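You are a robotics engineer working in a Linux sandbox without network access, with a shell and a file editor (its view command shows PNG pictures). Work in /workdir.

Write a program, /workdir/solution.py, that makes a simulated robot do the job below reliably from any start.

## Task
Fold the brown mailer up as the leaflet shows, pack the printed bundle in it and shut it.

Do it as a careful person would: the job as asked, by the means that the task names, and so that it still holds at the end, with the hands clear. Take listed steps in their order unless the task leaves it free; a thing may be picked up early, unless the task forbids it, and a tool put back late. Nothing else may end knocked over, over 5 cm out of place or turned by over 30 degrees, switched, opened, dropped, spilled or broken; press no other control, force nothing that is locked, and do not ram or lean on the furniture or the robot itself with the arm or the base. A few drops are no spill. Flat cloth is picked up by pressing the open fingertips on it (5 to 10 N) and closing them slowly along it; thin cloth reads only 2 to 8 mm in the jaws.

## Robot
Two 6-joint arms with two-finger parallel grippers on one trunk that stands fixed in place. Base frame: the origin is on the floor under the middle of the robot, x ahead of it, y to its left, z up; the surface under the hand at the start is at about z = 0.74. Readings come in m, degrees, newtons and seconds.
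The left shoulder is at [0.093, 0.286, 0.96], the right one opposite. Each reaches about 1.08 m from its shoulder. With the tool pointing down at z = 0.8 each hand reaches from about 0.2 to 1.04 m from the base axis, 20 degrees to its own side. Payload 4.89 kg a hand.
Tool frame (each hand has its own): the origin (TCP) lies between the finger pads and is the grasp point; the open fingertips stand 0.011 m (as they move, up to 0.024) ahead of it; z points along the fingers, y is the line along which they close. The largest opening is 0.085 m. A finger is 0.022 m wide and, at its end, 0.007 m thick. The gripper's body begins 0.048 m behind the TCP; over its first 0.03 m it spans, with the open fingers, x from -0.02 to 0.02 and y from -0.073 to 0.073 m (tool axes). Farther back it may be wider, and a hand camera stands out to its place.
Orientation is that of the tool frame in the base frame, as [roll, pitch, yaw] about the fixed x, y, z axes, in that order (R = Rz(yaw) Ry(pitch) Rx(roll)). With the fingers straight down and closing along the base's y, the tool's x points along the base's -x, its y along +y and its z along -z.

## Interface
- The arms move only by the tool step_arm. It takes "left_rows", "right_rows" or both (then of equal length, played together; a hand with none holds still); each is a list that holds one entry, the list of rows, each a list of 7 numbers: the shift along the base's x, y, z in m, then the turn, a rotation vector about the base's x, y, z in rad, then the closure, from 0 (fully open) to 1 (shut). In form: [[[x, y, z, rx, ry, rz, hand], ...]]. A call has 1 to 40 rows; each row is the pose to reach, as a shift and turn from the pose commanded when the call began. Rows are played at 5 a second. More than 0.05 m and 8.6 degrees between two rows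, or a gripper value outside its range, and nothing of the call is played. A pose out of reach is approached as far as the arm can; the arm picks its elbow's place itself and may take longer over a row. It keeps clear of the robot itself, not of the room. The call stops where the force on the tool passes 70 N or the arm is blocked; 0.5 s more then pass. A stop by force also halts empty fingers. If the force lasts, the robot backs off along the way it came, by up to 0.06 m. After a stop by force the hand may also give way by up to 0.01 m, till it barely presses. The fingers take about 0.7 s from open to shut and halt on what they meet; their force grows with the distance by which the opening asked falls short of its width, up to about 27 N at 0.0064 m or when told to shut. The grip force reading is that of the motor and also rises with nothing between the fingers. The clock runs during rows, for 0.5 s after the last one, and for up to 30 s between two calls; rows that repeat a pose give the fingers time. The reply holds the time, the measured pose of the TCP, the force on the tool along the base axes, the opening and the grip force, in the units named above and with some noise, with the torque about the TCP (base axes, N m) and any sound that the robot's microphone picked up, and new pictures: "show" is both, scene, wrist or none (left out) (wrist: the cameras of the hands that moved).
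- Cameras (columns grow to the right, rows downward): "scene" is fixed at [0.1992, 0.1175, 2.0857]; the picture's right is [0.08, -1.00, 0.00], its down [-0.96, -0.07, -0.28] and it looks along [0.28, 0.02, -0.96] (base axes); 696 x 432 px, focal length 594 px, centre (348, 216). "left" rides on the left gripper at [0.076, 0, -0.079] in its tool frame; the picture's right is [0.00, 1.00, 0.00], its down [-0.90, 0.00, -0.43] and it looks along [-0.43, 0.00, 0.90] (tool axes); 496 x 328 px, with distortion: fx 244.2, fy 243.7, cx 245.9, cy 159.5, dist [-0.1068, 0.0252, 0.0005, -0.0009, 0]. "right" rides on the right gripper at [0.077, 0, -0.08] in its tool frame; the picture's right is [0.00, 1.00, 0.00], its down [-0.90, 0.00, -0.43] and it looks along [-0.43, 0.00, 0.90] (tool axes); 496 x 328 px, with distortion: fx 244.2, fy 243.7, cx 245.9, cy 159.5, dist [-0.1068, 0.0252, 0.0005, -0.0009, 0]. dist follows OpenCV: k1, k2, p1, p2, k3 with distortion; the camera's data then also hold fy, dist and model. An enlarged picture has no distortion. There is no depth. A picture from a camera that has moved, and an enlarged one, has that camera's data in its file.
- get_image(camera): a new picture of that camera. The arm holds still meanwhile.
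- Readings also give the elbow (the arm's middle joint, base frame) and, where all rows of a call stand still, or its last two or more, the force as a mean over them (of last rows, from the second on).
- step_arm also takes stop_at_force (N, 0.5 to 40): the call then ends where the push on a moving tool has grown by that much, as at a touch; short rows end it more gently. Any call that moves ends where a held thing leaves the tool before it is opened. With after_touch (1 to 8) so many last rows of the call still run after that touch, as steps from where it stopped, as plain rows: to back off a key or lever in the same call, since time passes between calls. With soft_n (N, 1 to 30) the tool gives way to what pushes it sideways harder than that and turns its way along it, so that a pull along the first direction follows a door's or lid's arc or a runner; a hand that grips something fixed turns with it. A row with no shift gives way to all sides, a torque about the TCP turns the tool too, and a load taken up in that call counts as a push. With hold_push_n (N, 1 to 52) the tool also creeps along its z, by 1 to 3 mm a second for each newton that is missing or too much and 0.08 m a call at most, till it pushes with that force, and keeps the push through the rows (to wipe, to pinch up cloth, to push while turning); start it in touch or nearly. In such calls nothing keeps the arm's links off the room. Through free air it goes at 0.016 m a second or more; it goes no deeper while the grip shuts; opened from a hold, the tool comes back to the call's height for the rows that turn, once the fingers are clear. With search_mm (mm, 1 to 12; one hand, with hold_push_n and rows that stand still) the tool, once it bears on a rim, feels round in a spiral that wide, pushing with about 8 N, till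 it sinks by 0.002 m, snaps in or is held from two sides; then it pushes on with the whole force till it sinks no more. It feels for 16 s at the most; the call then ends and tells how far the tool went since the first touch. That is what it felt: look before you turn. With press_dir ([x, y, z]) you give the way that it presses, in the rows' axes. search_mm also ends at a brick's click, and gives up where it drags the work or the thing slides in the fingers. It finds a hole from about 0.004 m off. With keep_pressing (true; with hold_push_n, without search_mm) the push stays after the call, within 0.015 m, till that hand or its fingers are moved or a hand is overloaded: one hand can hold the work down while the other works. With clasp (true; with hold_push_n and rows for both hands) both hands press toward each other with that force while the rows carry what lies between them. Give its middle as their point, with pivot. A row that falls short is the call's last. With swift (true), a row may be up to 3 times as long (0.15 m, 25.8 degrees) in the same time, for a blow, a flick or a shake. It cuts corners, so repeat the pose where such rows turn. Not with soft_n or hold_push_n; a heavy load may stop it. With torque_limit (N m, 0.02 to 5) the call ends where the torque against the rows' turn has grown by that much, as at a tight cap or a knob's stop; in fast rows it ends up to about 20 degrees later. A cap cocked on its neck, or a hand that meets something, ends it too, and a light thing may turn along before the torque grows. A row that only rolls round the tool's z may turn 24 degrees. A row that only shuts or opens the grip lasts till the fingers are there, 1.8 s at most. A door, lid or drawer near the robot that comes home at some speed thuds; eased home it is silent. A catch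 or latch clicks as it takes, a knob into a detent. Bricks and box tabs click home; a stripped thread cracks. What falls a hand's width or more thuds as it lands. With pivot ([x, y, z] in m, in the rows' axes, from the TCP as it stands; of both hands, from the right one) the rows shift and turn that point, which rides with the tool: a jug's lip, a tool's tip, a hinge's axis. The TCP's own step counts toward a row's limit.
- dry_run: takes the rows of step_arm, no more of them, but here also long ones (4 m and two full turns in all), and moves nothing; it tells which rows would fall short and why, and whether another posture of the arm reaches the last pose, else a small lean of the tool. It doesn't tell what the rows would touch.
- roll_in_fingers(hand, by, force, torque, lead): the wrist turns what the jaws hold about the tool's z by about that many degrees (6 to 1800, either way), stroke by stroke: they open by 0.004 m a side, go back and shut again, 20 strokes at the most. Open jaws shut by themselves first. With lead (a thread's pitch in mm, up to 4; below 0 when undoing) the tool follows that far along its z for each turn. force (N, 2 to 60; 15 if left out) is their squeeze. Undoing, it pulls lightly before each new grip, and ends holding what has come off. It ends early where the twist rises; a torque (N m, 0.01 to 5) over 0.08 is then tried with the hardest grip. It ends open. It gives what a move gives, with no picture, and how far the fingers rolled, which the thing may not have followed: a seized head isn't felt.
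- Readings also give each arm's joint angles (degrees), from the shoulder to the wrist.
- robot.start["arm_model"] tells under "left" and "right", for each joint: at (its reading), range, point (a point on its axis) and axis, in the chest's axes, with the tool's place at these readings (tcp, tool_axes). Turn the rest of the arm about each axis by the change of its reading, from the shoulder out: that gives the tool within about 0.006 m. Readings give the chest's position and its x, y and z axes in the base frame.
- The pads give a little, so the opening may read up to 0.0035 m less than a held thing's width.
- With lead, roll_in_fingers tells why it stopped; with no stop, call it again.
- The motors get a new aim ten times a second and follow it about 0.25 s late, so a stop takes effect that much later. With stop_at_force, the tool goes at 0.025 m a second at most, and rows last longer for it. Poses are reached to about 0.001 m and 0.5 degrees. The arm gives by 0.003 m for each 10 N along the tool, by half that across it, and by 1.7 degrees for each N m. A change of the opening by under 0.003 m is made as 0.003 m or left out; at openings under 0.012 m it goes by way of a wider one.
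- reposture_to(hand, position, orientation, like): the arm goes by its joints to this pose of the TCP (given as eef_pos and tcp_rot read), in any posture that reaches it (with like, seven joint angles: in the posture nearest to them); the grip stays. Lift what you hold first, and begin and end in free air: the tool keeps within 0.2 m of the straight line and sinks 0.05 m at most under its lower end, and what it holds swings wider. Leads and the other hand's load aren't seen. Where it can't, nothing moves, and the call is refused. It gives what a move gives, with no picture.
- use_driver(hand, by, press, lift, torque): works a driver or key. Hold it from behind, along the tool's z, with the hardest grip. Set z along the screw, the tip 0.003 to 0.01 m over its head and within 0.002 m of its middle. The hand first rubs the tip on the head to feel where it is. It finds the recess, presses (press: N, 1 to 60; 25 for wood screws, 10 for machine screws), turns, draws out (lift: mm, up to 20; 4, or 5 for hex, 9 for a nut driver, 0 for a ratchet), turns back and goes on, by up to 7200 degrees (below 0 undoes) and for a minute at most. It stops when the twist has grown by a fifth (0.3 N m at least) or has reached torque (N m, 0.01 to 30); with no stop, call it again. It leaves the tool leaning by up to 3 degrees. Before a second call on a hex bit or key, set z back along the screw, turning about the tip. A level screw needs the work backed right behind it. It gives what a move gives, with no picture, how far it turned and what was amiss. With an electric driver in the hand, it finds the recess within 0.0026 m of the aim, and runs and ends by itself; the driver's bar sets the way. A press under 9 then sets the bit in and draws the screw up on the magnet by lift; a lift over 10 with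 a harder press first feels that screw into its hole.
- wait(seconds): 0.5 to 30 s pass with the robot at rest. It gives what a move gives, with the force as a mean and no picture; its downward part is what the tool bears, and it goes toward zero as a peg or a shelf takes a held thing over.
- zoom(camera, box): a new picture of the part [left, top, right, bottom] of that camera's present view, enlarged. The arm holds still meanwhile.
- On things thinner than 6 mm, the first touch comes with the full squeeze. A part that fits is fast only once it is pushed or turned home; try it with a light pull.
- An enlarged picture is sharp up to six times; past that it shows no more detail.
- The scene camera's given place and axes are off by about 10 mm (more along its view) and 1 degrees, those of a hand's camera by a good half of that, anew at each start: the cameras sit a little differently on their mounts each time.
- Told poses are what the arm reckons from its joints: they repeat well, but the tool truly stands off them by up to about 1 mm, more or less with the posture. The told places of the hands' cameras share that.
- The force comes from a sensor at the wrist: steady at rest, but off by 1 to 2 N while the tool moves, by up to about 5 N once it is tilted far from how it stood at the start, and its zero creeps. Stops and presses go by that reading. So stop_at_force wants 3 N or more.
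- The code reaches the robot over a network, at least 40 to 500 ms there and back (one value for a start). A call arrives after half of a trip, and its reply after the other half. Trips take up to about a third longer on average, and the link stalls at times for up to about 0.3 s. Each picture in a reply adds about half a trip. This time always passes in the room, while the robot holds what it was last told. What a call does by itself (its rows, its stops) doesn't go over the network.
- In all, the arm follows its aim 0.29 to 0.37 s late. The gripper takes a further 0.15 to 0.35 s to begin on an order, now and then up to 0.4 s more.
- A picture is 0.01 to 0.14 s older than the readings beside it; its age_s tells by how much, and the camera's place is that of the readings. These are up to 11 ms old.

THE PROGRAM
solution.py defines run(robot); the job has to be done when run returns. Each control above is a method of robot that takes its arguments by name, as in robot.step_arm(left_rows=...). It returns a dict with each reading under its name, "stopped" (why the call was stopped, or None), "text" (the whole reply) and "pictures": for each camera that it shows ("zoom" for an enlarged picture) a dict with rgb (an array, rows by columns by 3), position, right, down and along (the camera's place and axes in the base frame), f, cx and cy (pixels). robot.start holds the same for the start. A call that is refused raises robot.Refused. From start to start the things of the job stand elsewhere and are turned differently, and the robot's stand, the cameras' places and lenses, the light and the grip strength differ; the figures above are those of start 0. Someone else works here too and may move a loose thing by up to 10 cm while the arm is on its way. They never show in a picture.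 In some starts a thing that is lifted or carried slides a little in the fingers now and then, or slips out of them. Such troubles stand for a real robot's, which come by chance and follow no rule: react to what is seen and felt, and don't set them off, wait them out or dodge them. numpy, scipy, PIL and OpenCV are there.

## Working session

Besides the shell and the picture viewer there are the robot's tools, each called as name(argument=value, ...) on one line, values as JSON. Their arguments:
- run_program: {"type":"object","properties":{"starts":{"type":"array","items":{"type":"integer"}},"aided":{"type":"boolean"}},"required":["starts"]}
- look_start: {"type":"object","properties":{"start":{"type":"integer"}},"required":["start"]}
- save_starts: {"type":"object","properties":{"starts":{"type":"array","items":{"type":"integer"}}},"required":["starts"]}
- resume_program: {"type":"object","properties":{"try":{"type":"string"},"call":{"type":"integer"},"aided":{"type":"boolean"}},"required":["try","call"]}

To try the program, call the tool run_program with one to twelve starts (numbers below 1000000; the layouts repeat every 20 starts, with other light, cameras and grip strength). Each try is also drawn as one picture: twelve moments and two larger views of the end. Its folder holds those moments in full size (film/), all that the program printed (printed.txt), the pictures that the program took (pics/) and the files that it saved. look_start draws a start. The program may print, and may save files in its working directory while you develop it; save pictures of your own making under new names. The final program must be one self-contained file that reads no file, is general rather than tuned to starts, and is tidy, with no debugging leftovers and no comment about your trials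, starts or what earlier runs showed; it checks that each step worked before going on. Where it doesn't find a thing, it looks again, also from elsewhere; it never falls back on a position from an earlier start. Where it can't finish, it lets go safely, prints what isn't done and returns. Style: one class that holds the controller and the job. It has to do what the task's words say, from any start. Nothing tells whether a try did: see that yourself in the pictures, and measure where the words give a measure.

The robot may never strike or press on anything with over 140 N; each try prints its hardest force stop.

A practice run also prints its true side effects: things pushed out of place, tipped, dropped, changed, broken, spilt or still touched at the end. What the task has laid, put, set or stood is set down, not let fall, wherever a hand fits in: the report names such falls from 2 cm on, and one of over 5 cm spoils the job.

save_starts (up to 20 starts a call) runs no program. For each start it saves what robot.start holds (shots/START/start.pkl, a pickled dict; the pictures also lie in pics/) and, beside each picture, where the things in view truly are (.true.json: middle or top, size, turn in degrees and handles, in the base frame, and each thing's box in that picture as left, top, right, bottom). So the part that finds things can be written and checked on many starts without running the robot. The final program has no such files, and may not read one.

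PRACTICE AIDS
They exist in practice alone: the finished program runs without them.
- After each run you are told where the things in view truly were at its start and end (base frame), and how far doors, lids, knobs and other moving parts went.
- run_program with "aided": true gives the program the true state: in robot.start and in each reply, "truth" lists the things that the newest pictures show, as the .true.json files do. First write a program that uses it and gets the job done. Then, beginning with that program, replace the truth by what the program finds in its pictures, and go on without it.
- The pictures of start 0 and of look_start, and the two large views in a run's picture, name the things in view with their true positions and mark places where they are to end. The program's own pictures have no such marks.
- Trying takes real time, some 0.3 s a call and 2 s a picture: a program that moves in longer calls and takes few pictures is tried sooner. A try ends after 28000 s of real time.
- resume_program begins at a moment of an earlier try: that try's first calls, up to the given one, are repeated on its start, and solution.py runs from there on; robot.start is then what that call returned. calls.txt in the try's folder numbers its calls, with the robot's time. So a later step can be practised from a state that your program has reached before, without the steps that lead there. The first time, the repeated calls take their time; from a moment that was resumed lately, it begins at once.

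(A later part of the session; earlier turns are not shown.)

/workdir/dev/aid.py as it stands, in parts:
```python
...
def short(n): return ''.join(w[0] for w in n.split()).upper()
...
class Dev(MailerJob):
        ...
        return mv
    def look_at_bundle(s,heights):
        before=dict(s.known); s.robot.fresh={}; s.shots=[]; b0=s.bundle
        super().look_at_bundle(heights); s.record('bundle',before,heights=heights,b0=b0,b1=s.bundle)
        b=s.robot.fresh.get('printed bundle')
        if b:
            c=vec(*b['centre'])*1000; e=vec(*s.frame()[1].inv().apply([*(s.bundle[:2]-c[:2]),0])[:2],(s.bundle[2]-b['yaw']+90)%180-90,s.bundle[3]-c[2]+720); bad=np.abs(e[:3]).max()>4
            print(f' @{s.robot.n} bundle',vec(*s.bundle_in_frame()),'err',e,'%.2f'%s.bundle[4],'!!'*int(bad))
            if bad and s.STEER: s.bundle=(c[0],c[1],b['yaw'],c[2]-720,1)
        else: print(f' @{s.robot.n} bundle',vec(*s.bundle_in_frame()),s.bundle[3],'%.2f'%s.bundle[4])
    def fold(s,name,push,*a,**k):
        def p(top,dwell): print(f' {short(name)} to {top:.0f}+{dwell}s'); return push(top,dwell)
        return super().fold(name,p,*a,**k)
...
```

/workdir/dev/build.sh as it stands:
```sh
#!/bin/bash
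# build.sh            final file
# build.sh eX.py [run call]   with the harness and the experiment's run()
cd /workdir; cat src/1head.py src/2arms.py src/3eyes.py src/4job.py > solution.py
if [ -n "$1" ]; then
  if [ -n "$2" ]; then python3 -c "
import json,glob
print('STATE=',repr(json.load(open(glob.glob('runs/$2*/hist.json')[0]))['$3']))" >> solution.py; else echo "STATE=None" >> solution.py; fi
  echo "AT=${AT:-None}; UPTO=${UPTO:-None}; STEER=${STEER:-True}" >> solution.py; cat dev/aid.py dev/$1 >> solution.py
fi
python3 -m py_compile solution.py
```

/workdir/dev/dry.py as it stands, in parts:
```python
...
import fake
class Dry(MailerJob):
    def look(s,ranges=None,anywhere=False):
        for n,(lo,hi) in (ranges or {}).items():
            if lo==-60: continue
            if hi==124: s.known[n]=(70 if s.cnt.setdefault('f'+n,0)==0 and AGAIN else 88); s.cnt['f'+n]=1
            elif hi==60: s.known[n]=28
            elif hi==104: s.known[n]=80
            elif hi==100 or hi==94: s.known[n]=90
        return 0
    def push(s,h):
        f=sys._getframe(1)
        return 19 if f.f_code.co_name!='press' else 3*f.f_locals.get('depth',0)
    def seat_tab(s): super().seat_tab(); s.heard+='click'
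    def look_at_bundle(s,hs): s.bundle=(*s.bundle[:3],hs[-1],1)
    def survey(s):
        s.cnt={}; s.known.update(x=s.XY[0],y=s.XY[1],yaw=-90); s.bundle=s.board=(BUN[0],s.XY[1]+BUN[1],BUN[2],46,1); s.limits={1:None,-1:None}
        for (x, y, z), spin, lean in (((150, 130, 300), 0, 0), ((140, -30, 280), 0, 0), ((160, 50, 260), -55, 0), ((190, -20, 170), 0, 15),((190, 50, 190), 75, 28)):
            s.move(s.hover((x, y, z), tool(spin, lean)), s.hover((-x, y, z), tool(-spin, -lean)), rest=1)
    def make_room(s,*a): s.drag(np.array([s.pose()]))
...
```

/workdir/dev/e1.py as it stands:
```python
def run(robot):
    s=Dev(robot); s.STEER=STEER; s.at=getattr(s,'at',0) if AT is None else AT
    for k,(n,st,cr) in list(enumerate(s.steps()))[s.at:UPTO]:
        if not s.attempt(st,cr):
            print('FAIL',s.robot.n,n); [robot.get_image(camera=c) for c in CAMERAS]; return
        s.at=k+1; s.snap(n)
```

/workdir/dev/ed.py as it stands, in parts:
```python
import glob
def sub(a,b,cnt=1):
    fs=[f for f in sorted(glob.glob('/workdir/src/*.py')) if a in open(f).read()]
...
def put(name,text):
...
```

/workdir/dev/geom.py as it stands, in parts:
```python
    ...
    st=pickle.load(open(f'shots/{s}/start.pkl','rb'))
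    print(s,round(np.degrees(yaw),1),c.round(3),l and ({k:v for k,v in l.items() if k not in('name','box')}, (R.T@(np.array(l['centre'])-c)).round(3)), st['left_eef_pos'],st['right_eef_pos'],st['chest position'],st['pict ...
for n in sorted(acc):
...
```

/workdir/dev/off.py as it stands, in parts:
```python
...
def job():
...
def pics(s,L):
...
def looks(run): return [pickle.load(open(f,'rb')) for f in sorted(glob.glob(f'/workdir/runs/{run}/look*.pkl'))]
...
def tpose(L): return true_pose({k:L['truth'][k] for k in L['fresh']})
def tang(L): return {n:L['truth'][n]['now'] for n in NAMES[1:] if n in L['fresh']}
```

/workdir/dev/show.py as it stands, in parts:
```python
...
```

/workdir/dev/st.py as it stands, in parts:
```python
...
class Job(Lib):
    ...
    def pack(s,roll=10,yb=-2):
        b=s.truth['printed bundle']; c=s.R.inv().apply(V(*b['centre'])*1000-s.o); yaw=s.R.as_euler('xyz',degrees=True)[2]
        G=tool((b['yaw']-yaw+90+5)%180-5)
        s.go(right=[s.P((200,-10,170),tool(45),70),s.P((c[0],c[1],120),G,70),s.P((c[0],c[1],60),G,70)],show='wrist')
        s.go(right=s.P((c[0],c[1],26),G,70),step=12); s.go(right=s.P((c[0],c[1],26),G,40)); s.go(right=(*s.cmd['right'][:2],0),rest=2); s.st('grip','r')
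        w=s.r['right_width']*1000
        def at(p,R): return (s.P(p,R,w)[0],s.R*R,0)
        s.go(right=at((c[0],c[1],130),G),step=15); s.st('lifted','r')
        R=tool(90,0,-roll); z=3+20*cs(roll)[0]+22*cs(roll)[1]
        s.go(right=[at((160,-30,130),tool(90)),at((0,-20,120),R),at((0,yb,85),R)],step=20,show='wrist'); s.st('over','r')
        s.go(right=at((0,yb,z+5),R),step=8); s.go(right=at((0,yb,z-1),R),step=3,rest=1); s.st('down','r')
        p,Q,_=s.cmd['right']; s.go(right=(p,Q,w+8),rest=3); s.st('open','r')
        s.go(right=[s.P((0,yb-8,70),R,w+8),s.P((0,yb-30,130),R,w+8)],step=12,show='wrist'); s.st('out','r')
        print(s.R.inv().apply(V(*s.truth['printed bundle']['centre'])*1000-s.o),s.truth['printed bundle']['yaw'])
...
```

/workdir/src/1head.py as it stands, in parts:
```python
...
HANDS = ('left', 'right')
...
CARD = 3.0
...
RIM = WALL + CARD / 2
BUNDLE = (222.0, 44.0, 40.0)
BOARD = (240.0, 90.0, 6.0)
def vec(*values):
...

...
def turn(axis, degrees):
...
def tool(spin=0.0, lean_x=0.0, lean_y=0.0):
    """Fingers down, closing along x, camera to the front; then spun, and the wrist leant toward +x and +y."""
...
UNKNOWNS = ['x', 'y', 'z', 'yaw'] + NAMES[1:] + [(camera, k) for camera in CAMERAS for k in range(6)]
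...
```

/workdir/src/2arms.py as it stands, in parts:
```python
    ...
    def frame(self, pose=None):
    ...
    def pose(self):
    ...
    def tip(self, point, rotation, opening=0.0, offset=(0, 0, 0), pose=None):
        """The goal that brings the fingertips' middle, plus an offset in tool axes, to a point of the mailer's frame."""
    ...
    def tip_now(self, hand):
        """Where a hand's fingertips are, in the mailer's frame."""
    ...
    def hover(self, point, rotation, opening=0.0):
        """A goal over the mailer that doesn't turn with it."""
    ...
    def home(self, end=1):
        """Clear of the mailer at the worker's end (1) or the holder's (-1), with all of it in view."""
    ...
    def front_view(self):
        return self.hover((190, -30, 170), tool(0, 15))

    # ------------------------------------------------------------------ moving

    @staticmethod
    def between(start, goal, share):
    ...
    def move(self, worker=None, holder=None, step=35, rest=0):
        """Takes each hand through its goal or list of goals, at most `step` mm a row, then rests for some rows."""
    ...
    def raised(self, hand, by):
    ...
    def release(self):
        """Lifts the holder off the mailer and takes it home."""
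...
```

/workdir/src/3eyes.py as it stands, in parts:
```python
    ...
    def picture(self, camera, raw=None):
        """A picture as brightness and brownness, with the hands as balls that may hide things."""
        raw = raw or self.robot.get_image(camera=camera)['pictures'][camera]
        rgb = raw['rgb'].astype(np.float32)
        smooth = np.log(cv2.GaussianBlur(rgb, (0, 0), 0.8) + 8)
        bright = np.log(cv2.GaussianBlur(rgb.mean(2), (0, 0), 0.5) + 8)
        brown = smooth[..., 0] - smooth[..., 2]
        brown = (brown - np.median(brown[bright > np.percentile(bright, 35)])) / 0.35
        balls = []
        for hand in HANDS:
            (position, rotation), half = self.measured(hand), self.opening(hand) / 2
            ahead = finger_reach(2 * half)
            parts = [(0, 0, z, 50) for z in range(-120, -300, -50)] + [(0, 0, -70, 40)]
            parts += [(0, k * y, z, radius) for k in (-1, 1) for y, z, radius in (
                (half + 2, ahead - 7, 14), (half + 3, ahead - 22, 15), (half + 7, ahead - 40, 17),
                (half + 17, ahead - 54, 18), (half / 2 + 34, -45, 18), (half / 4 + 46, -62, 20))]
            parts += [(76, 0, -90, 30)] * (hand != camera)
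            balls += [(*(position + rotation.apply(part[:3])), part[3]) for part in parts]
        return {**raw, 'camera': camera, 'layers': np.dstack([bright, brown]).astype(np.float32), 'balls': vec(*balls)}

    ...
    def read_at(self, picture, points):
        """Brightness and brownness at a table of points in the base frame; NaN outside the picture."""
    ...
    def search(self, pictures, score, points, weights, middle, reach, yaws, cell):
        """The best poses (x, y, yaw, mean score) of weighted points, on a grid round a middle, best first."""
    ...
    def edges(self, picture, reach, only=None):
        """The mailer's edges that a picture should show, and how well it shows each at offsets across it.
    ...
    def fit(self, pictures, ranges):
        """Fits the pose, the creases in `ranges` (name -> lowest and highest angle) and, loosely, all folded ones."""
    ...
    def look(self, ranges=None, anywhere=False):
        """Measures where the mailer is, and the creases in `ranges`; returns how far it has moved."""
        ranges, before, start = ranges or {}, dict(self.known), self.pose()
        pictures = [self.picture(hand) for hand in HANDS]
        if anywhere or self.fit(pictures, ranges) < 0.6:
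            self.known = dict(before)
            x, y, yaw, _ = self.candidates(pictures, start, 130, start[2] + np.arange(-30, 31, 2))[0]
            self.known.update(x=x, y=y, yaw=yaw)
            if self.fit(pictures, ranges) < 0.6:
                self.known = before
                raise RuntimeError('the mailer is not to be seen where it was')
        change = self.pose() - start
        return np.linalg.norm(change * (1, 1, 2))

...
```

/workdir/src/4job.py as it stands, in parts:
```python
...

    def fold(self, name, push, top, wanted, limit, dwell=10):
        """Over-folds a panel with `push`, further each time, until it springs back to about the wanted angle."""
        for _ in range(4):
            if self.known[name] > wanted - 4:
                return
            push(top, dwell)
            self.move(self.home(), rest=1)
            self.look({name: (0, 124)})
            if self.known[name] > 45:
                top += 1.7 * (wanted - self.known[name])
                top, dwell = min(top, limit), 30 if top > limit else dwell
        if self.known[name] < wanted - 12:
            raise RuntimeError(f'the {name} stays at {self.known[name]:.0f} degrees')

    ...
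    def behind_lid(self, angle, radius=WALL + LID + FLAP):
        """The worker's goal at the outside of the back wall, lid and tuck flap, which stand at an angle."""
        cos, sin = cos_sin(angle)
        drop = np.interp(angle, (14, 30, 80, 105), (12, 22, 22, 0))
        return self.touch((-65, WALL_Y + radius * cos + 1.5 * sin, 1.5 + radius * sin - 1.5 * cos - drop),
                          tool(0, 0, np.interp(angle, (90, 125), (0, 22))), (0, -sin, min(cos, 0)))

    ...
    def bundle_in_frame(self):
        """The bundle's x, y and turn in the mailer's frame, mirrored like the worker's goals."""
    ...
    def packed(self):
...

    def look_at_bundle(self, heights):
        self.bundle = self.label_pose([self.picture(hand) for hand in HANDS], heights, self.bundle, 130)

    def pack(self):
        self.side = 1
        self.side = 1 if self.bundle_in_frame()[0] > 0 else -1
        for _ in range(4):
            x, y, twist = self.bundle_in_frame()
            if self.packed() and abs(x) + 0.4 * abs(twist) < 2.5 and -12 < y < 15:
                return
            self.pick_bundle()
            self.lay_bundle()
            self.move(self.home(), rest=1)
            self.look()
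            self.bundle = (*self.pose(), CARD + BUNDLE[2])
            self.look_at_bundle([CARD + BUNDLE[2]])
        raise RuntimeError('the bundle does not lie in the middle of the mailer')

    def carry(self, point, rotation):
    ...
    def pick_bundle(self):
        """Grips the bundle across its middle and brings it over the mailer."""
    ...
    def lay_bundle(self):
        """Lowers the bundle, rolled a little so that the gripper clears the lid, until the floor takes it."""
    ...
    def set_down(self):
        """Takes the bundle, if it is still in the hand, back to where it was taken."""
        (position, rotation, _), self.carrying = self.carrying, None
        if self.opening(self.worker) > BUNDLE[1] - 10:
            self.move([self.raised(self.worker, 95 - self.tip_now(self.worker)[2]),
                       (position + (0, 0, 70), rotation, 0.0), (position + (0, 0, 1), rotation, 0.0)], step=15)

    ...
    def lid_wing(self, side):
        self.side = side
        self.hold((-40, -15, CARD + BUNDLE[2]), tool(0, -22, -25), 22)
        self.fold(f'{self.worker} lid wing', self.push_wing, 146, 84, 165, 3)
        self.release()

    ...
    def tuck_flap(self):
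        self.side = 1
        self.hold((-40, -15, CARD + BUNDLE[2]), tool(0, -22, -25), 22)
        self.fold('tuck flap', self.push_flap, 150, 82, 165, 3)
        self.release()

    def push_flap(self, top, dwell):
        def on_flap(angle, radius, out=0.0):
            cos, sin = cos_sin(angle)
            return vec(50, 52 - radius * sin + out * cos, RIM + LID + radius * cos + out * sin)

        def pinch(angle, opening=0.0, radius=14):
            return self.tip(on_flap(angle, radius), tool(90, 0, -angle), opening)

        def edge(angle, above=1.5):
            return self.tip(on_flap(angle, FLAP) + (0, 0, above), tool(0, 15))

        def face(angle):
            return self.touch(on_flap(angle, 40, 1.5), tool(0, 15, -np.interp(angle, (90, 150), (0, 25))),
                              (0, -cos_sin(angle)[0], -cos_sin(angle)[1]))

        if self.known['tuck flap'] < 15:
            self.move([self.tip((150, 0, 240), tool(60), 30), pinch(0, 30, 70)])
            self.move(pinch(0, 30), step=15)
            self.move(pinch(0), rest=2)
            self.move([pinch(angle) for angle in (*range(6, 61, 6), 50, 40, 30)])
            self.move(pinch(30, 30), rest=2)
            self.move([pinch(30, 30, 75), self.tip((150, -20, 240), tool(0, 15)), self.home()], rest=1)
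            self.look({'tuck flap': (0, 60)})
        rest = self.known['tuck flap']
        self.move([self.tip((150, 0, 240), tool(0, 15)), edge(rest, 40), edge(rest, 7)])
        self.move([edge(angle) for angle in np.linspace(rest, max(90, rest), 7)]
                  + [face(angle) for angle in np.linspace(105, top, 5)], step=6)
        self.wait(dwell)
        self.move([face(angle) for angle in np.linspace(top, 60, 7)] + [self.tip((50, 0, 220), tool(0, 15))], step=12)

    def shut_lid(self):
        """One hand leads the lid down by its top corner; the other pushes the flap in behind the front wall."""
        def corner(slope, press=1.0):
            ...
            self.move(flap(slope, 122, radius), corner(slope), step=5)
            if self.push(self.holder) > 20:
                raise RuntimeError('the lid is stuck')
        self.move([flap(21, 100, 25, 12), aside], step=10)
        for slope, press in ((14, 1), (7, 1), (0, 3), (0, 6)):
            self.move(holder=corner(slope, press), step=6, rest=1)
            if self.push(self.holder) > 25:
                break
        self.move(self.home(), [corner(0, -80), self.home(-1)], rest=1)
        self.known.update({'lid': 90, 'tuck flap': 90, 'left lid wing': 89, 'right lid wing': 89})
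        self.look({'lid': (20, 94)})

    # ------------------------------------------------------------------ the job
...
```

View /workdir/dev/a.png

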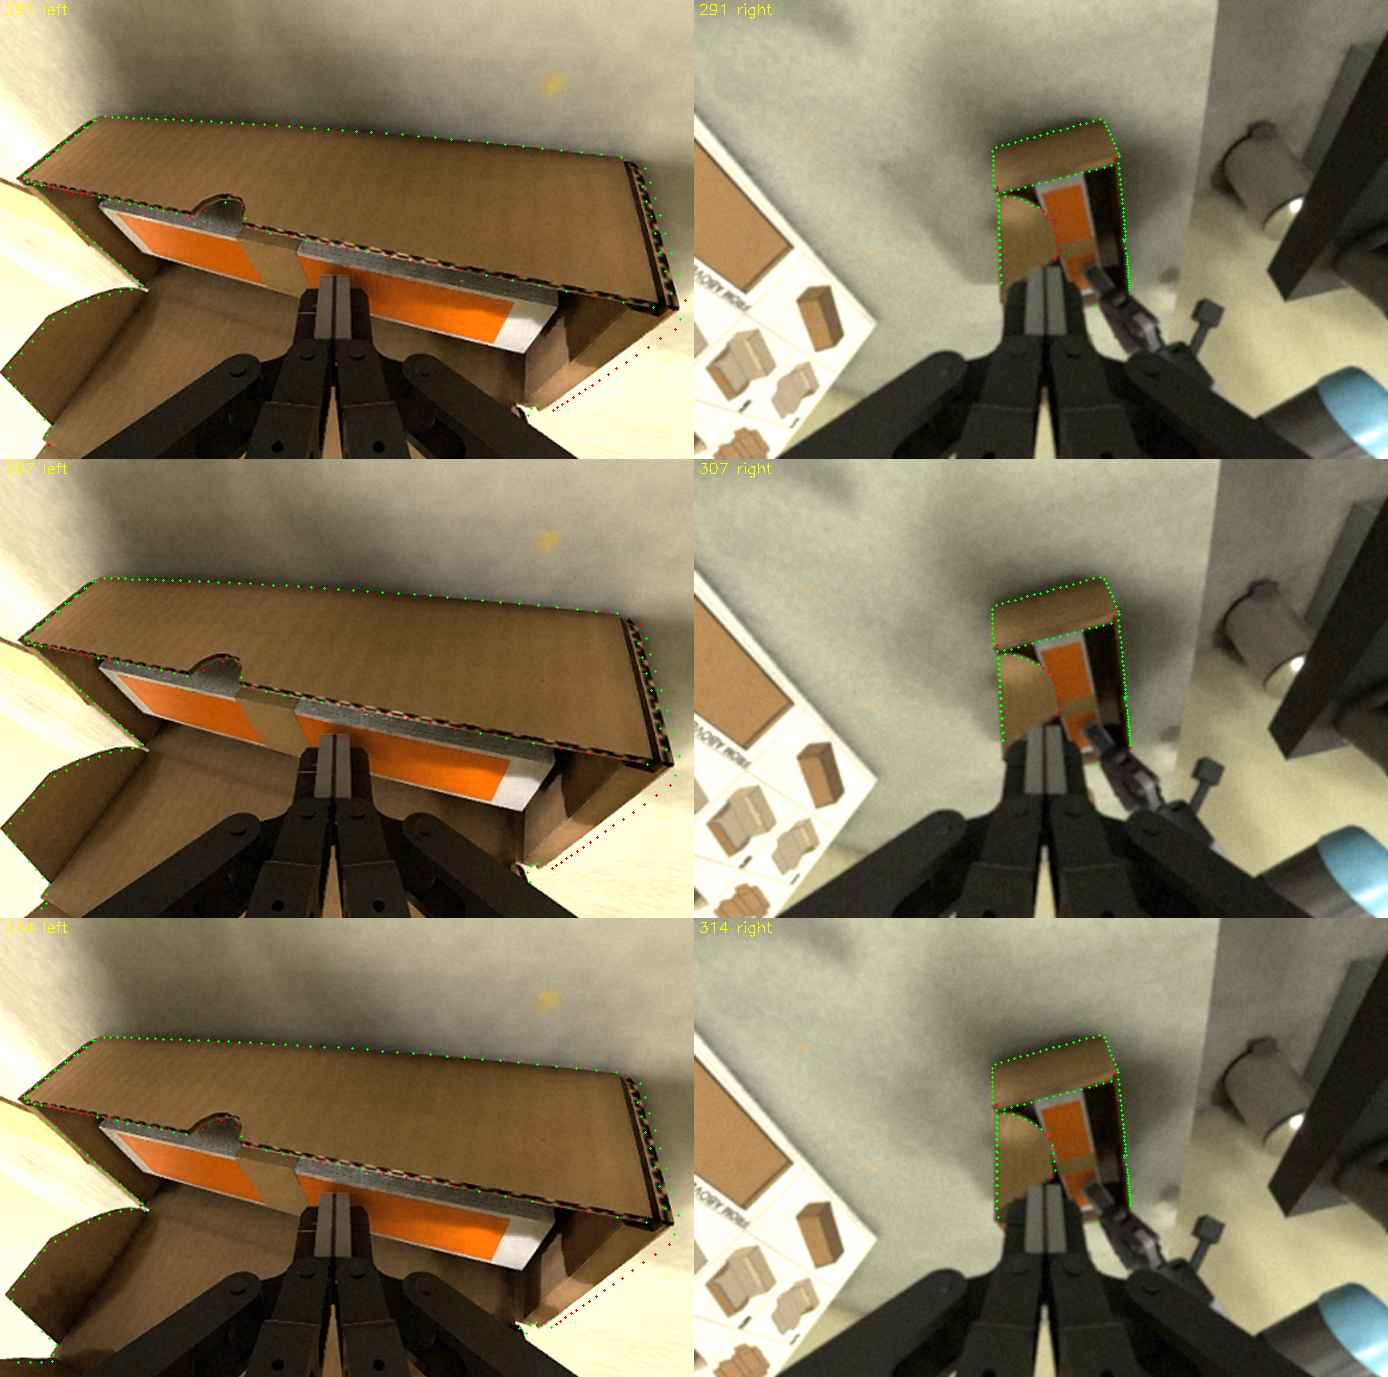

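```bash
cd /workdir && cat > dev/t.py <<'E'
import sys; sys.path.insert(0,'/workdir/dev')
from off import *
import itertools
L={l['n']:l for l in looks('062_start0')}[314]; s=job(); s.known=dict(L['after']); s.known.update(tang(L)); s.side=1
raw=[p for p in L['shots'] if p['camera']=='right'][0]; rd=dict(raw['reading'])
def synth(goal):
    p,R,o=goal; s.reading={**rd,'right_eef_pos':p/1000,'right_tcp_rot':R.as_euler('xyz',degrees=True),'right_width':o/1000}
    r={**raw,'rgb':np.full((328,496,3),100,'u1')+np.random.randint(0,9,(328,496,3)).astype('u1'),'position':(p+R.apply([77,0,-80]))/1000,'right':R.apply([0,1,0]),'down':R.apply([-.9,0,-.43]),'along':R.apply([-.43,0,.9])}
    return s.picture('right',r)
def info(P,name,a):
    k=s.known[name]; s.known[name]=a; o,m,_=s.edges(P,1); s.known[name]=k
    g=m[:,UNKNOWNS.index(name)]; return np.sqrt((g**2).sum()),len(o)
res=[]
for x,y,z,sp,lx,ly in itertools.product((150,190,230),(-60,-20,20,60),(170,200,240),(0,30),(10,30),(0,-15,-30)):
    P=synth(s.hover((x,y,z),tool(sp,lx,ly)))
    f=[info(P,'tuck flap',a)[0] for a in (24,83)]; t=s.known['tuck flap']; s.known['tuck flap']=0
    w=[info(P,'right lid wing',a) for a in (60,84)]; s.known['tuck flap']=t
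    res.append(((x,y,z,sp,lx,ly),*np.round(f,1),round(w[0][0],1),round(w[1][0],1),w[1][1]))
for key,nm in ((lambda r:-min(r[1],r[2]),'flap'),(lambda r:-min(r[3:5]),'wing'),(lambda r:-min(r[1:5]),'both')):
    print(nm); [print('  ',r[0],*r[1:]) for r in sorted(res,key=key)[:10]]
P=synth(s.home()); print([info(P,n,84) for n in ('tuck flap','right lid wing')])
E
python3 dev/t.py
```

```text
flap
   (150, 20, 240, 0, 10, -30) 4.1 3.9 1.9 2.0 127
   (150, 60, 200, 0, 30, -30) 3.9 4.0 2.5 2.0 133
   (150, -20, 200, 0, 10, -15) 3.7 4.1 1.7 1.8 220
   (150, 20, 200, 0, 10, -15) 4.1 3.7 2.0 2.0 218
   (150, -20, 200, 0, 10, 0) 4.1 3.6 1.2 1.6 198
   (150, 20, 170, 0, 30, 0) 4.4 3.6 2.1 1.8 241
   (150, 20, 200, 0, 30, -15) 3.9 3.6 2.1 1.8 244
   (150, 20, 200, 30, 10, -30) 3.6 4.2 2.2 1.9 230
   (150, 20, 240, 0, 30, -30) 3.6 3.6 2.1 1.8 131
   (150, 60, 170, 0, 30, -15) 3.9 3.6 2.4 1.9 152
wing
   (150, 20, 170, 0, 10, -30) 2.6 4.5 2.5 2.5 114
   (150, 60, 170, 0, 10, -30) 2.6 3.7 2.6 2.4 82
   (150, 60, 170, 0, 10, -15) 3.5 3.0 2.5 2.3 108
   (150, 60, 200, 0, 10, -30) 3.6 3.5 2.5 2.3 85
   (150, 20, 170, 0, 30, -30) 2.5 5.0 2.7 2.2 168
   (150, 60, 200, 0, 10, -15) 4.3 2.7 2.3 2.2 122
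   (150, 60, 240, 0, 10, -30) 4.4 3.1 2.3 2.2 97
   (150, -20, 170, 0, 10, -30) 2.3 4.8 2.1 2.3 207
   (150, -20, 170, 0, 30, -30) 2.0 4.4 2.3 2.1 238
   (150, -20, 200, 0, 10, -30) 3.1 4.6 2.1 2.2 220
both
   (150, 20, 170, 0, 10, -30) 2.6 4.5 2.5 2.5 114
   (150, 60, 170, 0, 10, -30) 2.6 3.7 2.6 2.4 82
   (150, 60, 170, 0, 10, -15) 3.5 3.0 2.5 2.3 108
   (150, 60, 200, 0, 10, -30) 3.6 3.5 2.5 2.3 85
   (150, 20, 170, 0, 30, -30) 2.5 5.0 2.7 2.2 168
   (150, 60, 200, 0, 10, -15) 4.3 2.7 2.3 2.2 122
   (150, 60, 240, 0, 10, -30) 4.4 3.1 2.3 2.2 97
   (150, -20, 170, 0, 10, -30) 2.3 4.8 2.1 2.3 207
   (150, -20, 200, 0, 10, -30) 3.1 4.6 2.1 2.2 220
   (150, 20, 170, 0, 10, 0) 4.0 3.2 2.1 2.1 205
[(np.float64(0.0), 137), (np.float64(0.6124179221817587), 137)]
```

```bash
cd /workdir && python3 dev/show.py 062 242 253 333
```

```text
(no output)
```

View /workdir/dev/a.png

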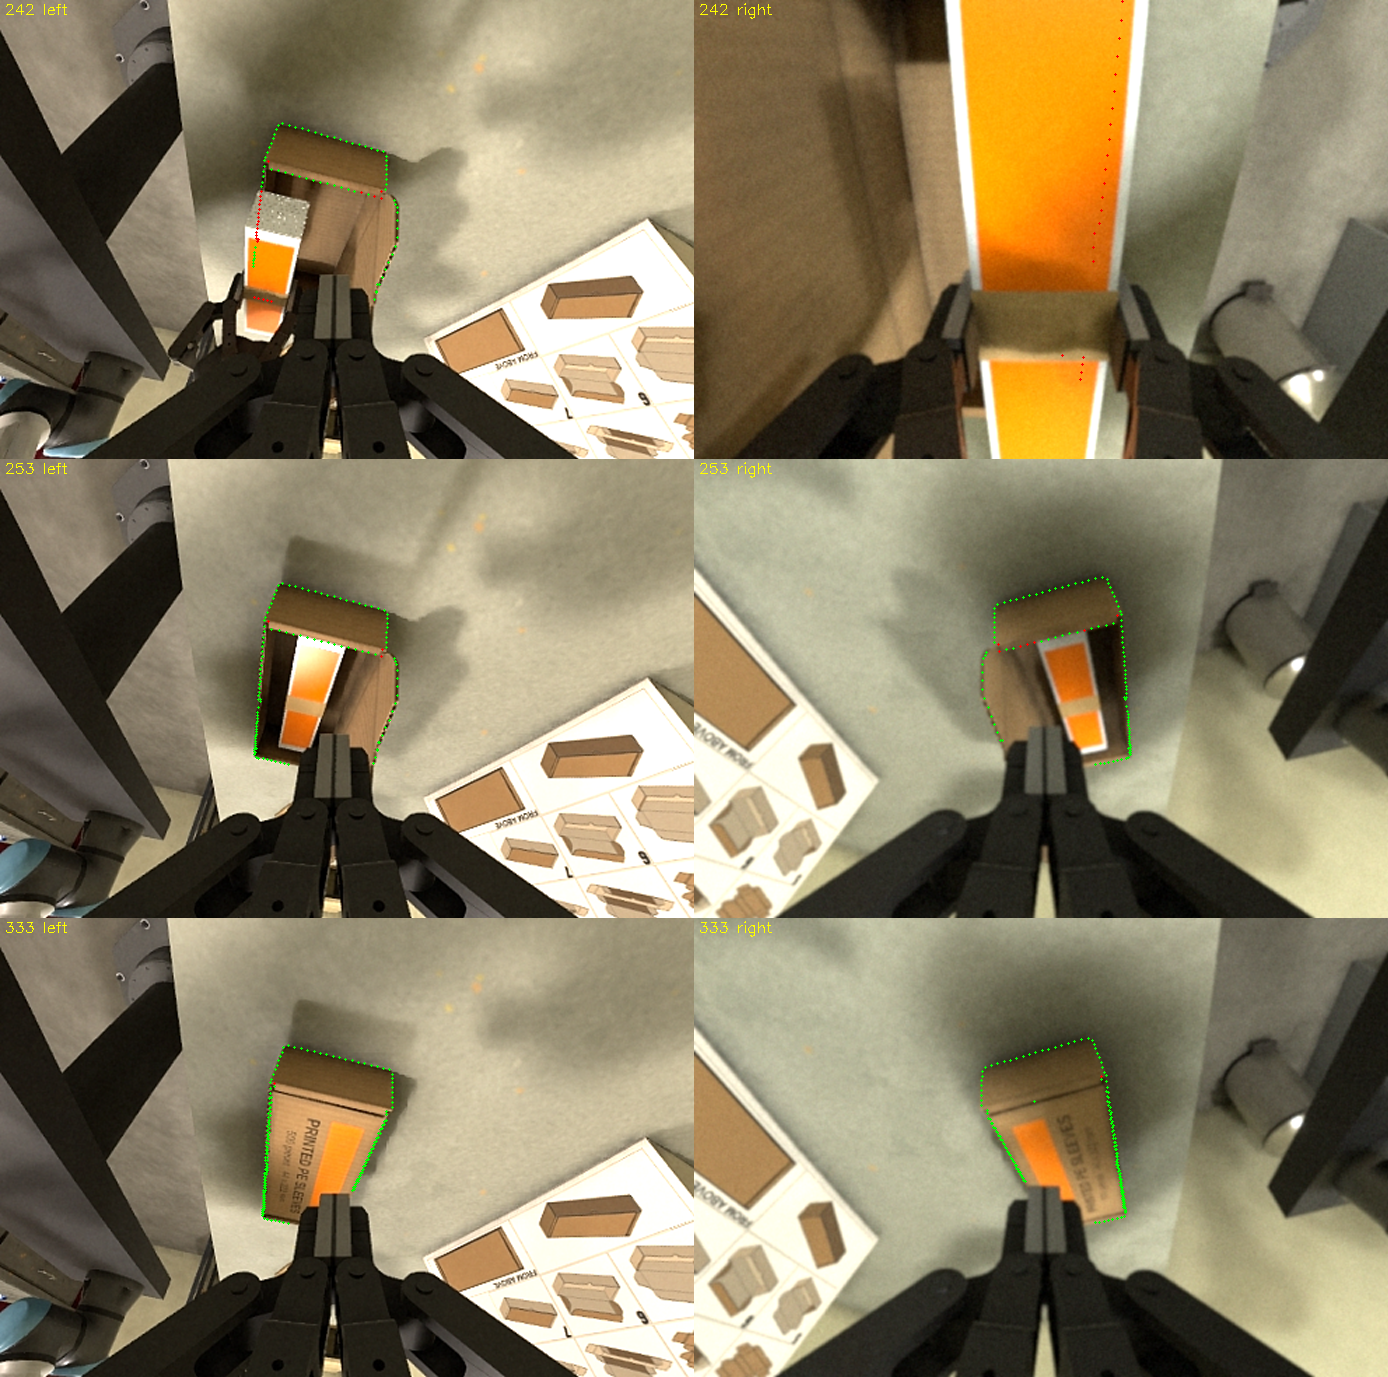

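```bash
cd /workdir && cat > dev/t.py <<'E'
import sys; sys.path.insert(0,'/workdir/dev')
from off import *
Ls={l['n']:l for l in looks('062_start0')}
for n,cam in ((244,'right'),(234,'right'),(333,'left'),(333,'right')):
    L=Ls[n]; s=job(); s.known=dict(L['after']); b=L['truth']['printed bundle']; c=vec(*b['centre'])*1000; c[2]+=20; yaw=b['yaw']
    if n==333: c=vec(*tpose(L)[:2],797); yaw=-90+1.5
    P=[p for p in pics(s,L) if p['camera']==cam][0]
    R=turn('z',yaw); xs=np.arange(-115,115.1,.5); ys=np.arange(-50,50.1,.5)
    def prof(pts,t):
        v=s.read_at(P,(c+R.apply(pts))[None])[0,:,1]; v=np.tanh(v/4); m=(np.nanmax(v)+np.nanmin(v[np.abs(t)<100]))/2 if n!=333 else .7
        k=np.where(np.diff((np.nan_to_num(v)>m)*1))[0]; return t[k]+.25, np.round([np.nanmin(v),np.nanmax(v)],2)
    print(n,cam,c,'x:',*prof(np.c_[xs,xs*0+(18 if n==333 else 0),xs*0],xs),' y:',*prof(np.c_[ys*0+40,ys,ys*0],ys), 'band',np.round(s.read_at(P,c[None,None])[0,0,1],2))
E
python3 dev/t.py
```

```text
244 right [445. 288. 851.] x: [-88.8 -14.2  15.8  75.2] [0.1 0.9]  y: [-18.8  17.2  32.2  32.8] [-0.3  0.9] band 0.6
234 right [ 544. -158.  786.] x: [-94.8 -13.2  14.8  97.2] [-0.1  1. ]  y: [-18.8  17.2] [-0.  1.] band 1.08
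333 left [484.2 290.6 797. ] x: [-98.2  21.8] [0.1 0.9]  y: [ 7.8 15.8] [0.  0.9] band 1.34
333 right [484.2 290.6 797. ] x: [-51.2 -45.2 -42.2 -32.8  -8.8  96.2] [-0.   0.9]  y: [ 7.8 34.8] [0.2 0.9] band 1.3
```

```bash
cd /workdir && PYTHONPATH=dev python3 - <<'E'
from ed import *
sub('''        return self.hover((190, -30, 170), tool(0, 15))
''','''        return self.hover((190, -30, 170), tool(0, 15))

    def lid_view(self):
        return self.hover((165, 30, 190), tool(0, 25, -15))
''')
sub("    def fold(self, name, push, top, wanted, limit, dwell=10):","    def fold(self, name, push, top, wanted, limit, dwell=10, view=None):")
sub('''            push(top, dwell)
            self.move(self.home(), rest=1)
''','''            push(top, dwell)
            self.move(view or self.home(), rest=1)
''')
sub("146, 84, 165, 3)\n        self.release()","146, 84, 165, 3, self.lid_view())\n        self.move(self.home())\n        self.release()")
sub("150, 82, 165, 3)\n        self.release()","150, 82, 165, 3, self.lid_view())\n        self.move(self.home())\n        self.release()")
sub("self.tip((150, -20, 240), tool(0, 15)), self.home()], rest=1)","self.tip((150, -20, 220), tool(0, 15)), self.lid_view()], rest=1)")
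sub('''            parts += [(76, 0, -90, 30)] * (hand != camera)
''','''            if hand != camera:
                parts.append((76, 0, -90, 30))
                parts += [(x, 0, ahead, 33) for x in range(-100, 101, 25) if self.carrying and hand == self.worker]
''')
sub("        pictures = [self.picture(hand) for hand in HANDS]\n        if anywhere","        pictures = [self.picture(hand) for hand in HANDS if not self.carrying or hand == self.holder]\n        if anywhere")
put('label_pose','''
    def label_pose(self, pictures, heights, middle, reach):
        """The bundle's (x, y, yaw, top's height, score), from the two orange fields on its top."""
        def orange(view):
            return np.tanh(view[..., 1] / 4) * 2 - 0.5

        def fields(gap, height):
            rim = [(side * x, y * 18, 0, y) for side in (-1, 1) for x in np.linspace(24, 86, 8) for y in (-1, 1)]
            rim = vec(*rim, *((side * x, y, side * out, 0) for side in (-1, 1) for x, out in ((96, 1), (14.5, -1))
                              for y in np.linspace(-9, 9, 5)))
            inside, outside = list(rim[:, :2] - gap * rim[:, 2:]), list(rim[:, :2] + gap * rim[:, 2:])
            return (np.c_[inside + outside, np.full(len(inside + outside), height)],
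                    np.r_[np.ones(len(inside)), -np.ones(len(outside))])

        fits = []
        for height in heights:
            rough = self.search(pictures, orange, *fields(7, height), middle, reach, np.arange(0, 180, 3), 4)[0]
            fine = self.search(pictures, orange, *fields(1.5, height), rough, 10, rough[2] + np.arange(-4, 4.1, 0.5), 0.7)[0]
            fits.append((*fine[:3], height, fine[3]))
        return max(fits, key=lambda fit: fit[4])
''')
put('look_at_bundle','''
    def look_at_bundle(self, heights, hands=HANDS, reach=130):
        """Measures the bundle, near where it was; returns whether it was seen."""
        found = self.label_pose([self.picture(hand) for hand in hands], heights, self.bundle, reach)
        if found[4] > 0.15:
            self.bundle = found
        return found[4] > 0.15

    def find_bundle(self):
        """Looks for the bundle in the mailer, then all round it."""
        self.move(self.home(), rest=1)
        self.look()
        self.bundle = (*self.pose(), CARD + BUNDLE[2])
        if self.look_at_bundle([CARD + BUNDLE[2]], reach=60):
            return
        for x, y in ((300, 0), (420, 80), (250, -80)):
            self.move(self.hover((x, y, 300), tool()), rest=1)
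            if self.look_at_bundle([BUNDLE[2], BUNDLE[2] + BOARD[2], BUNDLE[2] + RIM], reach=650):
                return
        raise RuntimeError('the bundle could not be found')
''')
put('pack','''
    def pack(self):
        self.side = 1
        self.side = 1 if self.bundle_in_frame()[0] > -150 else -1
        for _ in range(4):
            self.find_bundle()
            x, y, twist = self.bundle_in_frame()
            if self.packed() and abs(x) + 0.4 * abs(twist) < 2.5 and -12 < y < 15:
                self.move(self.home())
                return
            self.pick_bundle()
            self.lay_bundle()
        raise RuntimeError('the bundle does not lie in the middle of the mailer')
''')
E
sed -n '/def carry/,/def set_down/p' src/4job.py
cat > dev/t.py <<'E'
import sys; sys.path.insert(0,'/workdir/dev')
from off import *
for run in ('062_start0','054_start19','049_start12'):
  for L in looks(run):
    if L['tag'] not in('bundle','survey'): continue
    s=job(); s.known=dict(L['after']); s.side=1; P=pics(s,L); b=L['truth']['printed bundle']; c=vec(*b['centre'])*1000
    def rep(tag,f): print(run,L['n'],tag,vec(f[0]-c[0],f[1]-c[1],(f[2]-b['yaw']+90)%180-90,f[3]-c[2]+720),'%.2f'%f[4],'%.1fs'%(time.time()-t))
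    t=time.time()
    if L['tag']=='survey': rep('survey',s.label_pose(P,[46],s.pose(),650)); t=time.time(); rep('   2pics',s.label_pose(P[:2],[46],s.pose(),650)); t=time.time(); rep('  none',s.label_pose(P[-2:],[43],s.pose(),60)); continue
    if L['heights'][0]>100: rep('hand',s.label_pose(P[1:],np.arange(100,117,2),L['b0'],30))
    else: rep('',s.label_pose(P,L['heights'],L['b0'],130))
E
python3 dev/t.py
```

```text
    def carry(self, point, rotation):
        return (*self.tip(point, rotation, BUNDLE[1])[:2], 0.0)

    def pick_bundle(self):
        """Grips the bundle across its middle and brings it over the mailer."""
        for _ in range(4):
            x, y, twist = self.bundle_in_frame()
            rotation = tool((twist + 120) % 180 - 30)
            self.move(self.tip((x, y, 150), rotation, 70), rest=1)
            self.look_at_bundle([BUNDLE[2], BUNDLE[2] + BOARD[2]])
            if np.linalg.norm(vec(*self.bundle_in_frame()[:2]) - (x, y)) < 15:
                break
        x, y, twist = self.bundle_in_frame()
        rotation, grip = tool((twist + 120) % 180 - 30), self.bundle[3] - BUNDLE[2] / 2
        self.move(self.tip((x, y, 60), rotation, 70))
        self.move(self.tip((x, y, grip), rotation, 70), step=12)
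        self.move(self.tip((x, y, grip), rotation, 40))
        self.move(self.carry((x, y, grip), rotation), rest=2)
        self.carrying = self.aim[self.worker]
        self.move(self.carry((x, y, 48), rotation), step=10)
        self.move([self.carry((max(x, 330), y, 48), rotation), self.carry((330, -40, 48), tool(90)),
                   self.carry((265, -40, 48), tool(90)), self.carry((255, -40, 92), tool(90)),
                   self.carry((0, -30, 92), tool(90))], step=20, rest=1)

    def lay_bundle(self):
        """Lowers the bundle, rolled a little so that the gripper clears the lid, until the floor takes it."""
        self.look()
        origin, axes = self.frame()
        held = self.tip_now(self.worker)
        self.bundle = (*(origin + axes.apply(held * (self.side, 1, 1)))[:2], self.known['yaw'], 112)
        self.look_at_bundle([112])
        x = held[0] - self.bundle_in_frame()[0]
        rotation = tool(90, 0, -10)
        self.move([self.carry((x, -2, 88), rotation), self.carry((x, -2, 36), rotation)], step=8)
        self.move(self.carry((x, -2, 25.5), rotation), step=3, rest=1)
        self.carrying = None
        self.move((*self.aim[self.worker][:2], BUNDLE[1] + 8), rest=3)
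        self.move([self.tip((x, -10, 70), rotation, BUNDLE[1] + 8), self.tip((x, -32, 130), rotation, BUNDLE[1] + 8)], step=12)

    def set_down(self):
062_start0 234  [0.8 0.8 0.  0. ] 0.62 0.4s
062_start0 244 hand [ 0.5 -0.1 -1.   1. ] 0.50 0.9s
062_start0 253  [ 1.2  0.9 -0.5  0. ] 0.34 0.2s
054_start19 15 survey [-3.   1.  -0.5  0. ] 0.24 2.4s
054_start19 15    2pics [-1.8  1.5  0.   0. ] 0.31 1.0s
054_start19 15   none [-189.1  384.1   29.5   -3. ] 0.01 0.2s
049_start12 15 survey [-1.1  1.1  0.5  0. ] 0.36 2.3s
049_start12 15    2pics [-0.4  0.6  0.5  0. ] 0.39 1.0s
049_start12 15   none [-188.6  268.4   75.5   -3. ] 0.02 0.2s
```

```bash
cd /workdir && PYTHONPATH=dev python3 - <<'E'
from ed import *
put('pack','''
    def pack(self):
        self.side = 1
        self.side = 1 if self.bundle_in_frame()[0] > -150 else -1
        for _ in range(5):
            self.find_bundle()
            x, y, twist = self.bundle_in_frame()
            if not self.packed():
                self.fetch_bundle()
            elif abs(x) + 0.4 * abs(twist) > 3 or not -12 < y < 15:
                self.grip(self.way_out(x, y, twist)[::-1] + [self.tip((x, y, 25), tool(90 + twist, 0, -10), BUNDLE[1] + 8)])
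                self.move(self.raised(self.worker, 6), step=3)
                self.lay_bundle(0, 25.5)
            else:
                return
        raise RuntimeError('the bundle does not lie in the middle of the mailer')
''')
put('pick_bundle','''
    def grip(self, way):
        self.move(way[0])
        self.move(way, step=12)
        self.move((*way[-1][:2], BUNDLE[1] - 4))
        self.move((*way[-1][:2], 0.0), rest=2)
        self.carrying = self.aim[self.worker]
        if abs(self.opening(self.worker) - BUNDLE[1]) > 8:
            raise RuntimeError('the fingers missed the bundle')

    def fetch_bundle(self):
        """Grips the bundle across its middle, brings it over the mailer, checks how it sits in the hand and lays it in."""
        for _ in range(4):
            x, y, twist = self.bundle_in_frame()
            self.move(self.tip((x, y, self.bundle[3] + 100), tool((twist + 120) % 180 - 30), 70), rest=1)
            if not self.look_at_bundle([BUNDLE[2], BUNDLE[2] + BOARD[2], BUNDLE[2] + RIM]):
                return
            if np.linalg.norm(vec(*self.bundle_in_frame()[:2]) - (x, y)) < 15:
                break
        x, y, twist = self.bundle_in_frame()
        rotation, top = tool((twist + 120) % 180 - 30), self.bundle[3]
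        self.grip([self.tip((x, y, top + rise), rotation, 70) for rise in (15, -BUNDLE[2] / 2)])
        self.move(self.carry((x, y, top + 2), rotation), step=10)
        self.move([self.carry((max(x, 330), y, top + 2), rotation), self.carry((330, -40, 48), tool(90))], step=20, rest=1)
        self.check_place()
        self.move([self.carry(point, tool(90)) for point in ((265, -40, 48), (255, -40, 92), (0, -30, 92))], step=20, rest=1)
        self.check_place()
        (origin, axes), held = self.frame(), self.tip_now(self.worker)
        self.bundle = (*(origin + axes.apply(held * (self.side, 1, 1)))[:2], self.known['yaw'], held[2] + BUNDLE[2] / 2)
        if not self.look_at_bundle(held[2] + np.arange(4, 27, 2), [self.worker], 40):
            raise RuntimeError('the bundle does not sit in the hand as it should')
        x = held[0] - self.bundle_in_frame()[0]
        self.move([self.carry((x, -2, z), tool(90, 0, -10)) for z in (held[2] - 2, 50)], step=8)
        self.lay_bundle(x, 5.5 + BUNDLE[2] + held[2] - self.bundle[3])

    def check_place(self):
        """With one camera blocked by the bundle, the other only has to tell whether the mailer has been moved."""
        before = dict(self.known)
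        if self.look() < 6:
            self.known = before
''')
put('lay_bundle','''
    def lay_bundle(self, x, height):
        """Lowers the bundle, rolled a little so that the gripper clears the lid, until the floor takes it."""
        self.move([self.carry((x, -2, z), tool(90, 0, -10)) for z in (height + 6, height)], step=4, rest=1)
        self.carrying = None
        self.move((*self.aim[self.worker][:2], BUNDLE[1] + 8), rest=3)
        self.move(self.way_out(x, -2), step=12)

    def way_out(self, x, y, twist=0.0):
        return [self.tip((x, y - back, z), tool(90 + twist, 0, -10), BUNDLE[1] + 8) for back, z in ((8, 70), (30, 130))]
''')
sub("> 0.15:\n            self.bundle = found\n        return found[4] > 0.15","> 0.12:\n            self.bundle = found\n        return found[4] > 0.12")
sub('''        self.move(self.home(), [corner(0, -80), self.home(-1)], rest=1)
        self.known.update({'lid': 90, 'tuck flap': 90, 'left lid wing': 89, 'right lid wing': 89})
        self.look({'lid': (20, 94)})
''','''        if self.tip_now(self.holder)[2] > self.SHUT:
            raise RuntimeError('the lid is stuck')
        self.move(self.home(), [corner(0, -80), self.home(-1)], rest=1)
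        self.known.update({'lid': 90, 'tuck flap': 90, 'left lid wing': 89, 'right lid wing': 89})
        self.look({'lid': (20, 94)})
        if self.known['lid'] < 78:
            raise RuntimeError('the lid has sprung open')
''')
sub("self.SHUT","RIM + 11")
s=open('dev/aid.py').read()
s=s.replace("def look_at_bundle(s,heights):","def look_at_bundle(s,heights,*a,**k):").replace("super().look_at_bundle(heights); s.record","ok=super().look_at_bundle(heights,*a,**k); s.record")
s=s.replace("        b=s.robot.fresh.get('printed bundle')\n        if b:","        b=s.robot.fresh.get('printed bundle')\n        if not ok: return ok\n        if b:")
s=s.replace("s.bundle[3],'%.2f'%s.bundle[4])\n","s.bundle[3],'%.2f'%s.bundle[4])\n        return ok\n")
s+='''    def shut_lid(s):
        v=s.V; s.V='L TF'; s.H=True
        try: super().shut_lid()
        finally: s.V=v; s.H=False
'''
s=s.replace("        if s.V:\n","""        if s.H:
            T=s.robot.truth; print(f"  [{s.robot.n} z{s.tip_now(s.holder)[2]:.0f} {s.push(s.holder):.0f}N",*[f"{short(n)}{T[n]['now']:.0f}" for n in ('lid','tuck flap') if n in s.robot.last],end=']')
        elif s.V:
""").replace("    V=None\n","    V=None; H=False\n")
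open('dev/aid.py','w').write(s)
s=open('dev/dry.py').read()
s=s.replace("def look_at_bundle(s,hs): s.bundle=(*s.bundle[:3],hs[-1],1)","""def look_at_bundle(s,hs,hands=0,reach=130):
        s.cnt['b']=s.cnt.get('b',0)+1; k=s.cnt['b']
        if k==1: return False
        s.bundle=s.board if k<4 else (*s.bundle[:3],112,1) if k==4 else (*(s.pose()+(0,5*(k==5),0)),43,1); return True
    def opening(s,h): return 43 if s.carrying and h==s.worker else super().opening(h)""")
open('dev/dry.py','w').write(s)
E
cd dev && python3 dry.py 470,200 440,60 440,300 && cd .. && STEER=False dev/build.sh e1.py
```

```text
multiprocessing.pool.RemoteTraceback: 
"""
Traceback (most recent call last):
  File "/workdir/dev/dry.py", line 30, in one
    f=fake.Fake(); s=Dry(f); s.XY=XY; out=[]
                     ~~~^^^
  File "sol", line 98, in __init__
  File "/workdir/dev/dry.py", line 22, in opening
    def opening(s,h): return 43 if s.carrying and h==s.worker else super().opening(h)
                                   ^^^^^^^^^^
AttributeError: 'Dry' object has no attribute 'carrying'
"""

The above exception was the direct cause of the following exception:

Traceback (most recent call last):
  File "/workdir/dev/dry.py", line 37, in <module>
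    for xy,(out,n,t) in zip(XY,mp.Pool(2).map(one,XY)):
                               ~~~~~~~~~~~~~~^^^^^^^^
AttributeError: 'Dry' object has no attribute 'carrying'
```

```bash
cd /workdir && sed -i 's/^class Dry(MailerJob):/class Dry(MailerJob):\n    carrying=None/' dev/dry.py && cd dev && python3 dry.py 470,200 440,60 440,300 2>&1 | tail -40 && cd .. && STEER=False dev/build.sh e1.py
```

```text
== (470, 200) 227 591
   fold the front wall up push_front_wall:arms 14;
   fold the back wall up push_back_wall:arms 51;
   fold the right ears in push_ear:arms 19;
   fold the left ears in push_ear:arms 19;
   lock the left side wall straighten_walls:arms 54; roll_side:arms 27; seat_tab:arms 35;
   lock the right side wall roll_side:arms 27; seat_tab:arms 35;
   fold the tuck flap push_flap:arms 42;
   shut the lid shut_lid:arms 38;
== (440, 60) 227 591
   fold the front wall up push_front_wall:arms 14;
   fold the back wall up push_back_wall:arms 51;
   fold the right ears in push_ear:arms 19;
   fold the left ears in push_ear:arms 19;
   lock the left side wall straighten_walls:arms 54; roll_side:arms 27; seat_tab:arms 35;
   lock the right side wall roll_side:arms 27; seat_tab:arms 35;
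   fold the tuck flap push_flap:arms 42;
   shut the lid shut_lid:arms 38;
== (440, 300) 227 592
   fold the front wall up push_front_wall:arms 14;
   fold the back wall up push_back_wall:arms 51;
   fold the right ears in push_ear:arms 19;
   fold the left ears in push_ear:arms 19;
   lock the left side wall straighten_walls:arms 54; roll_side:arms 27; seat_tab:arms 35;
   lock the right side wall roll_side:arms 27; seat_tab:arms 35;
   fold the right lid wing press:lj3 3;
   fold the tuck flap press:lj3 3; push_flap:arms 42;
   shut the lid shut_lid:arms 38;
```

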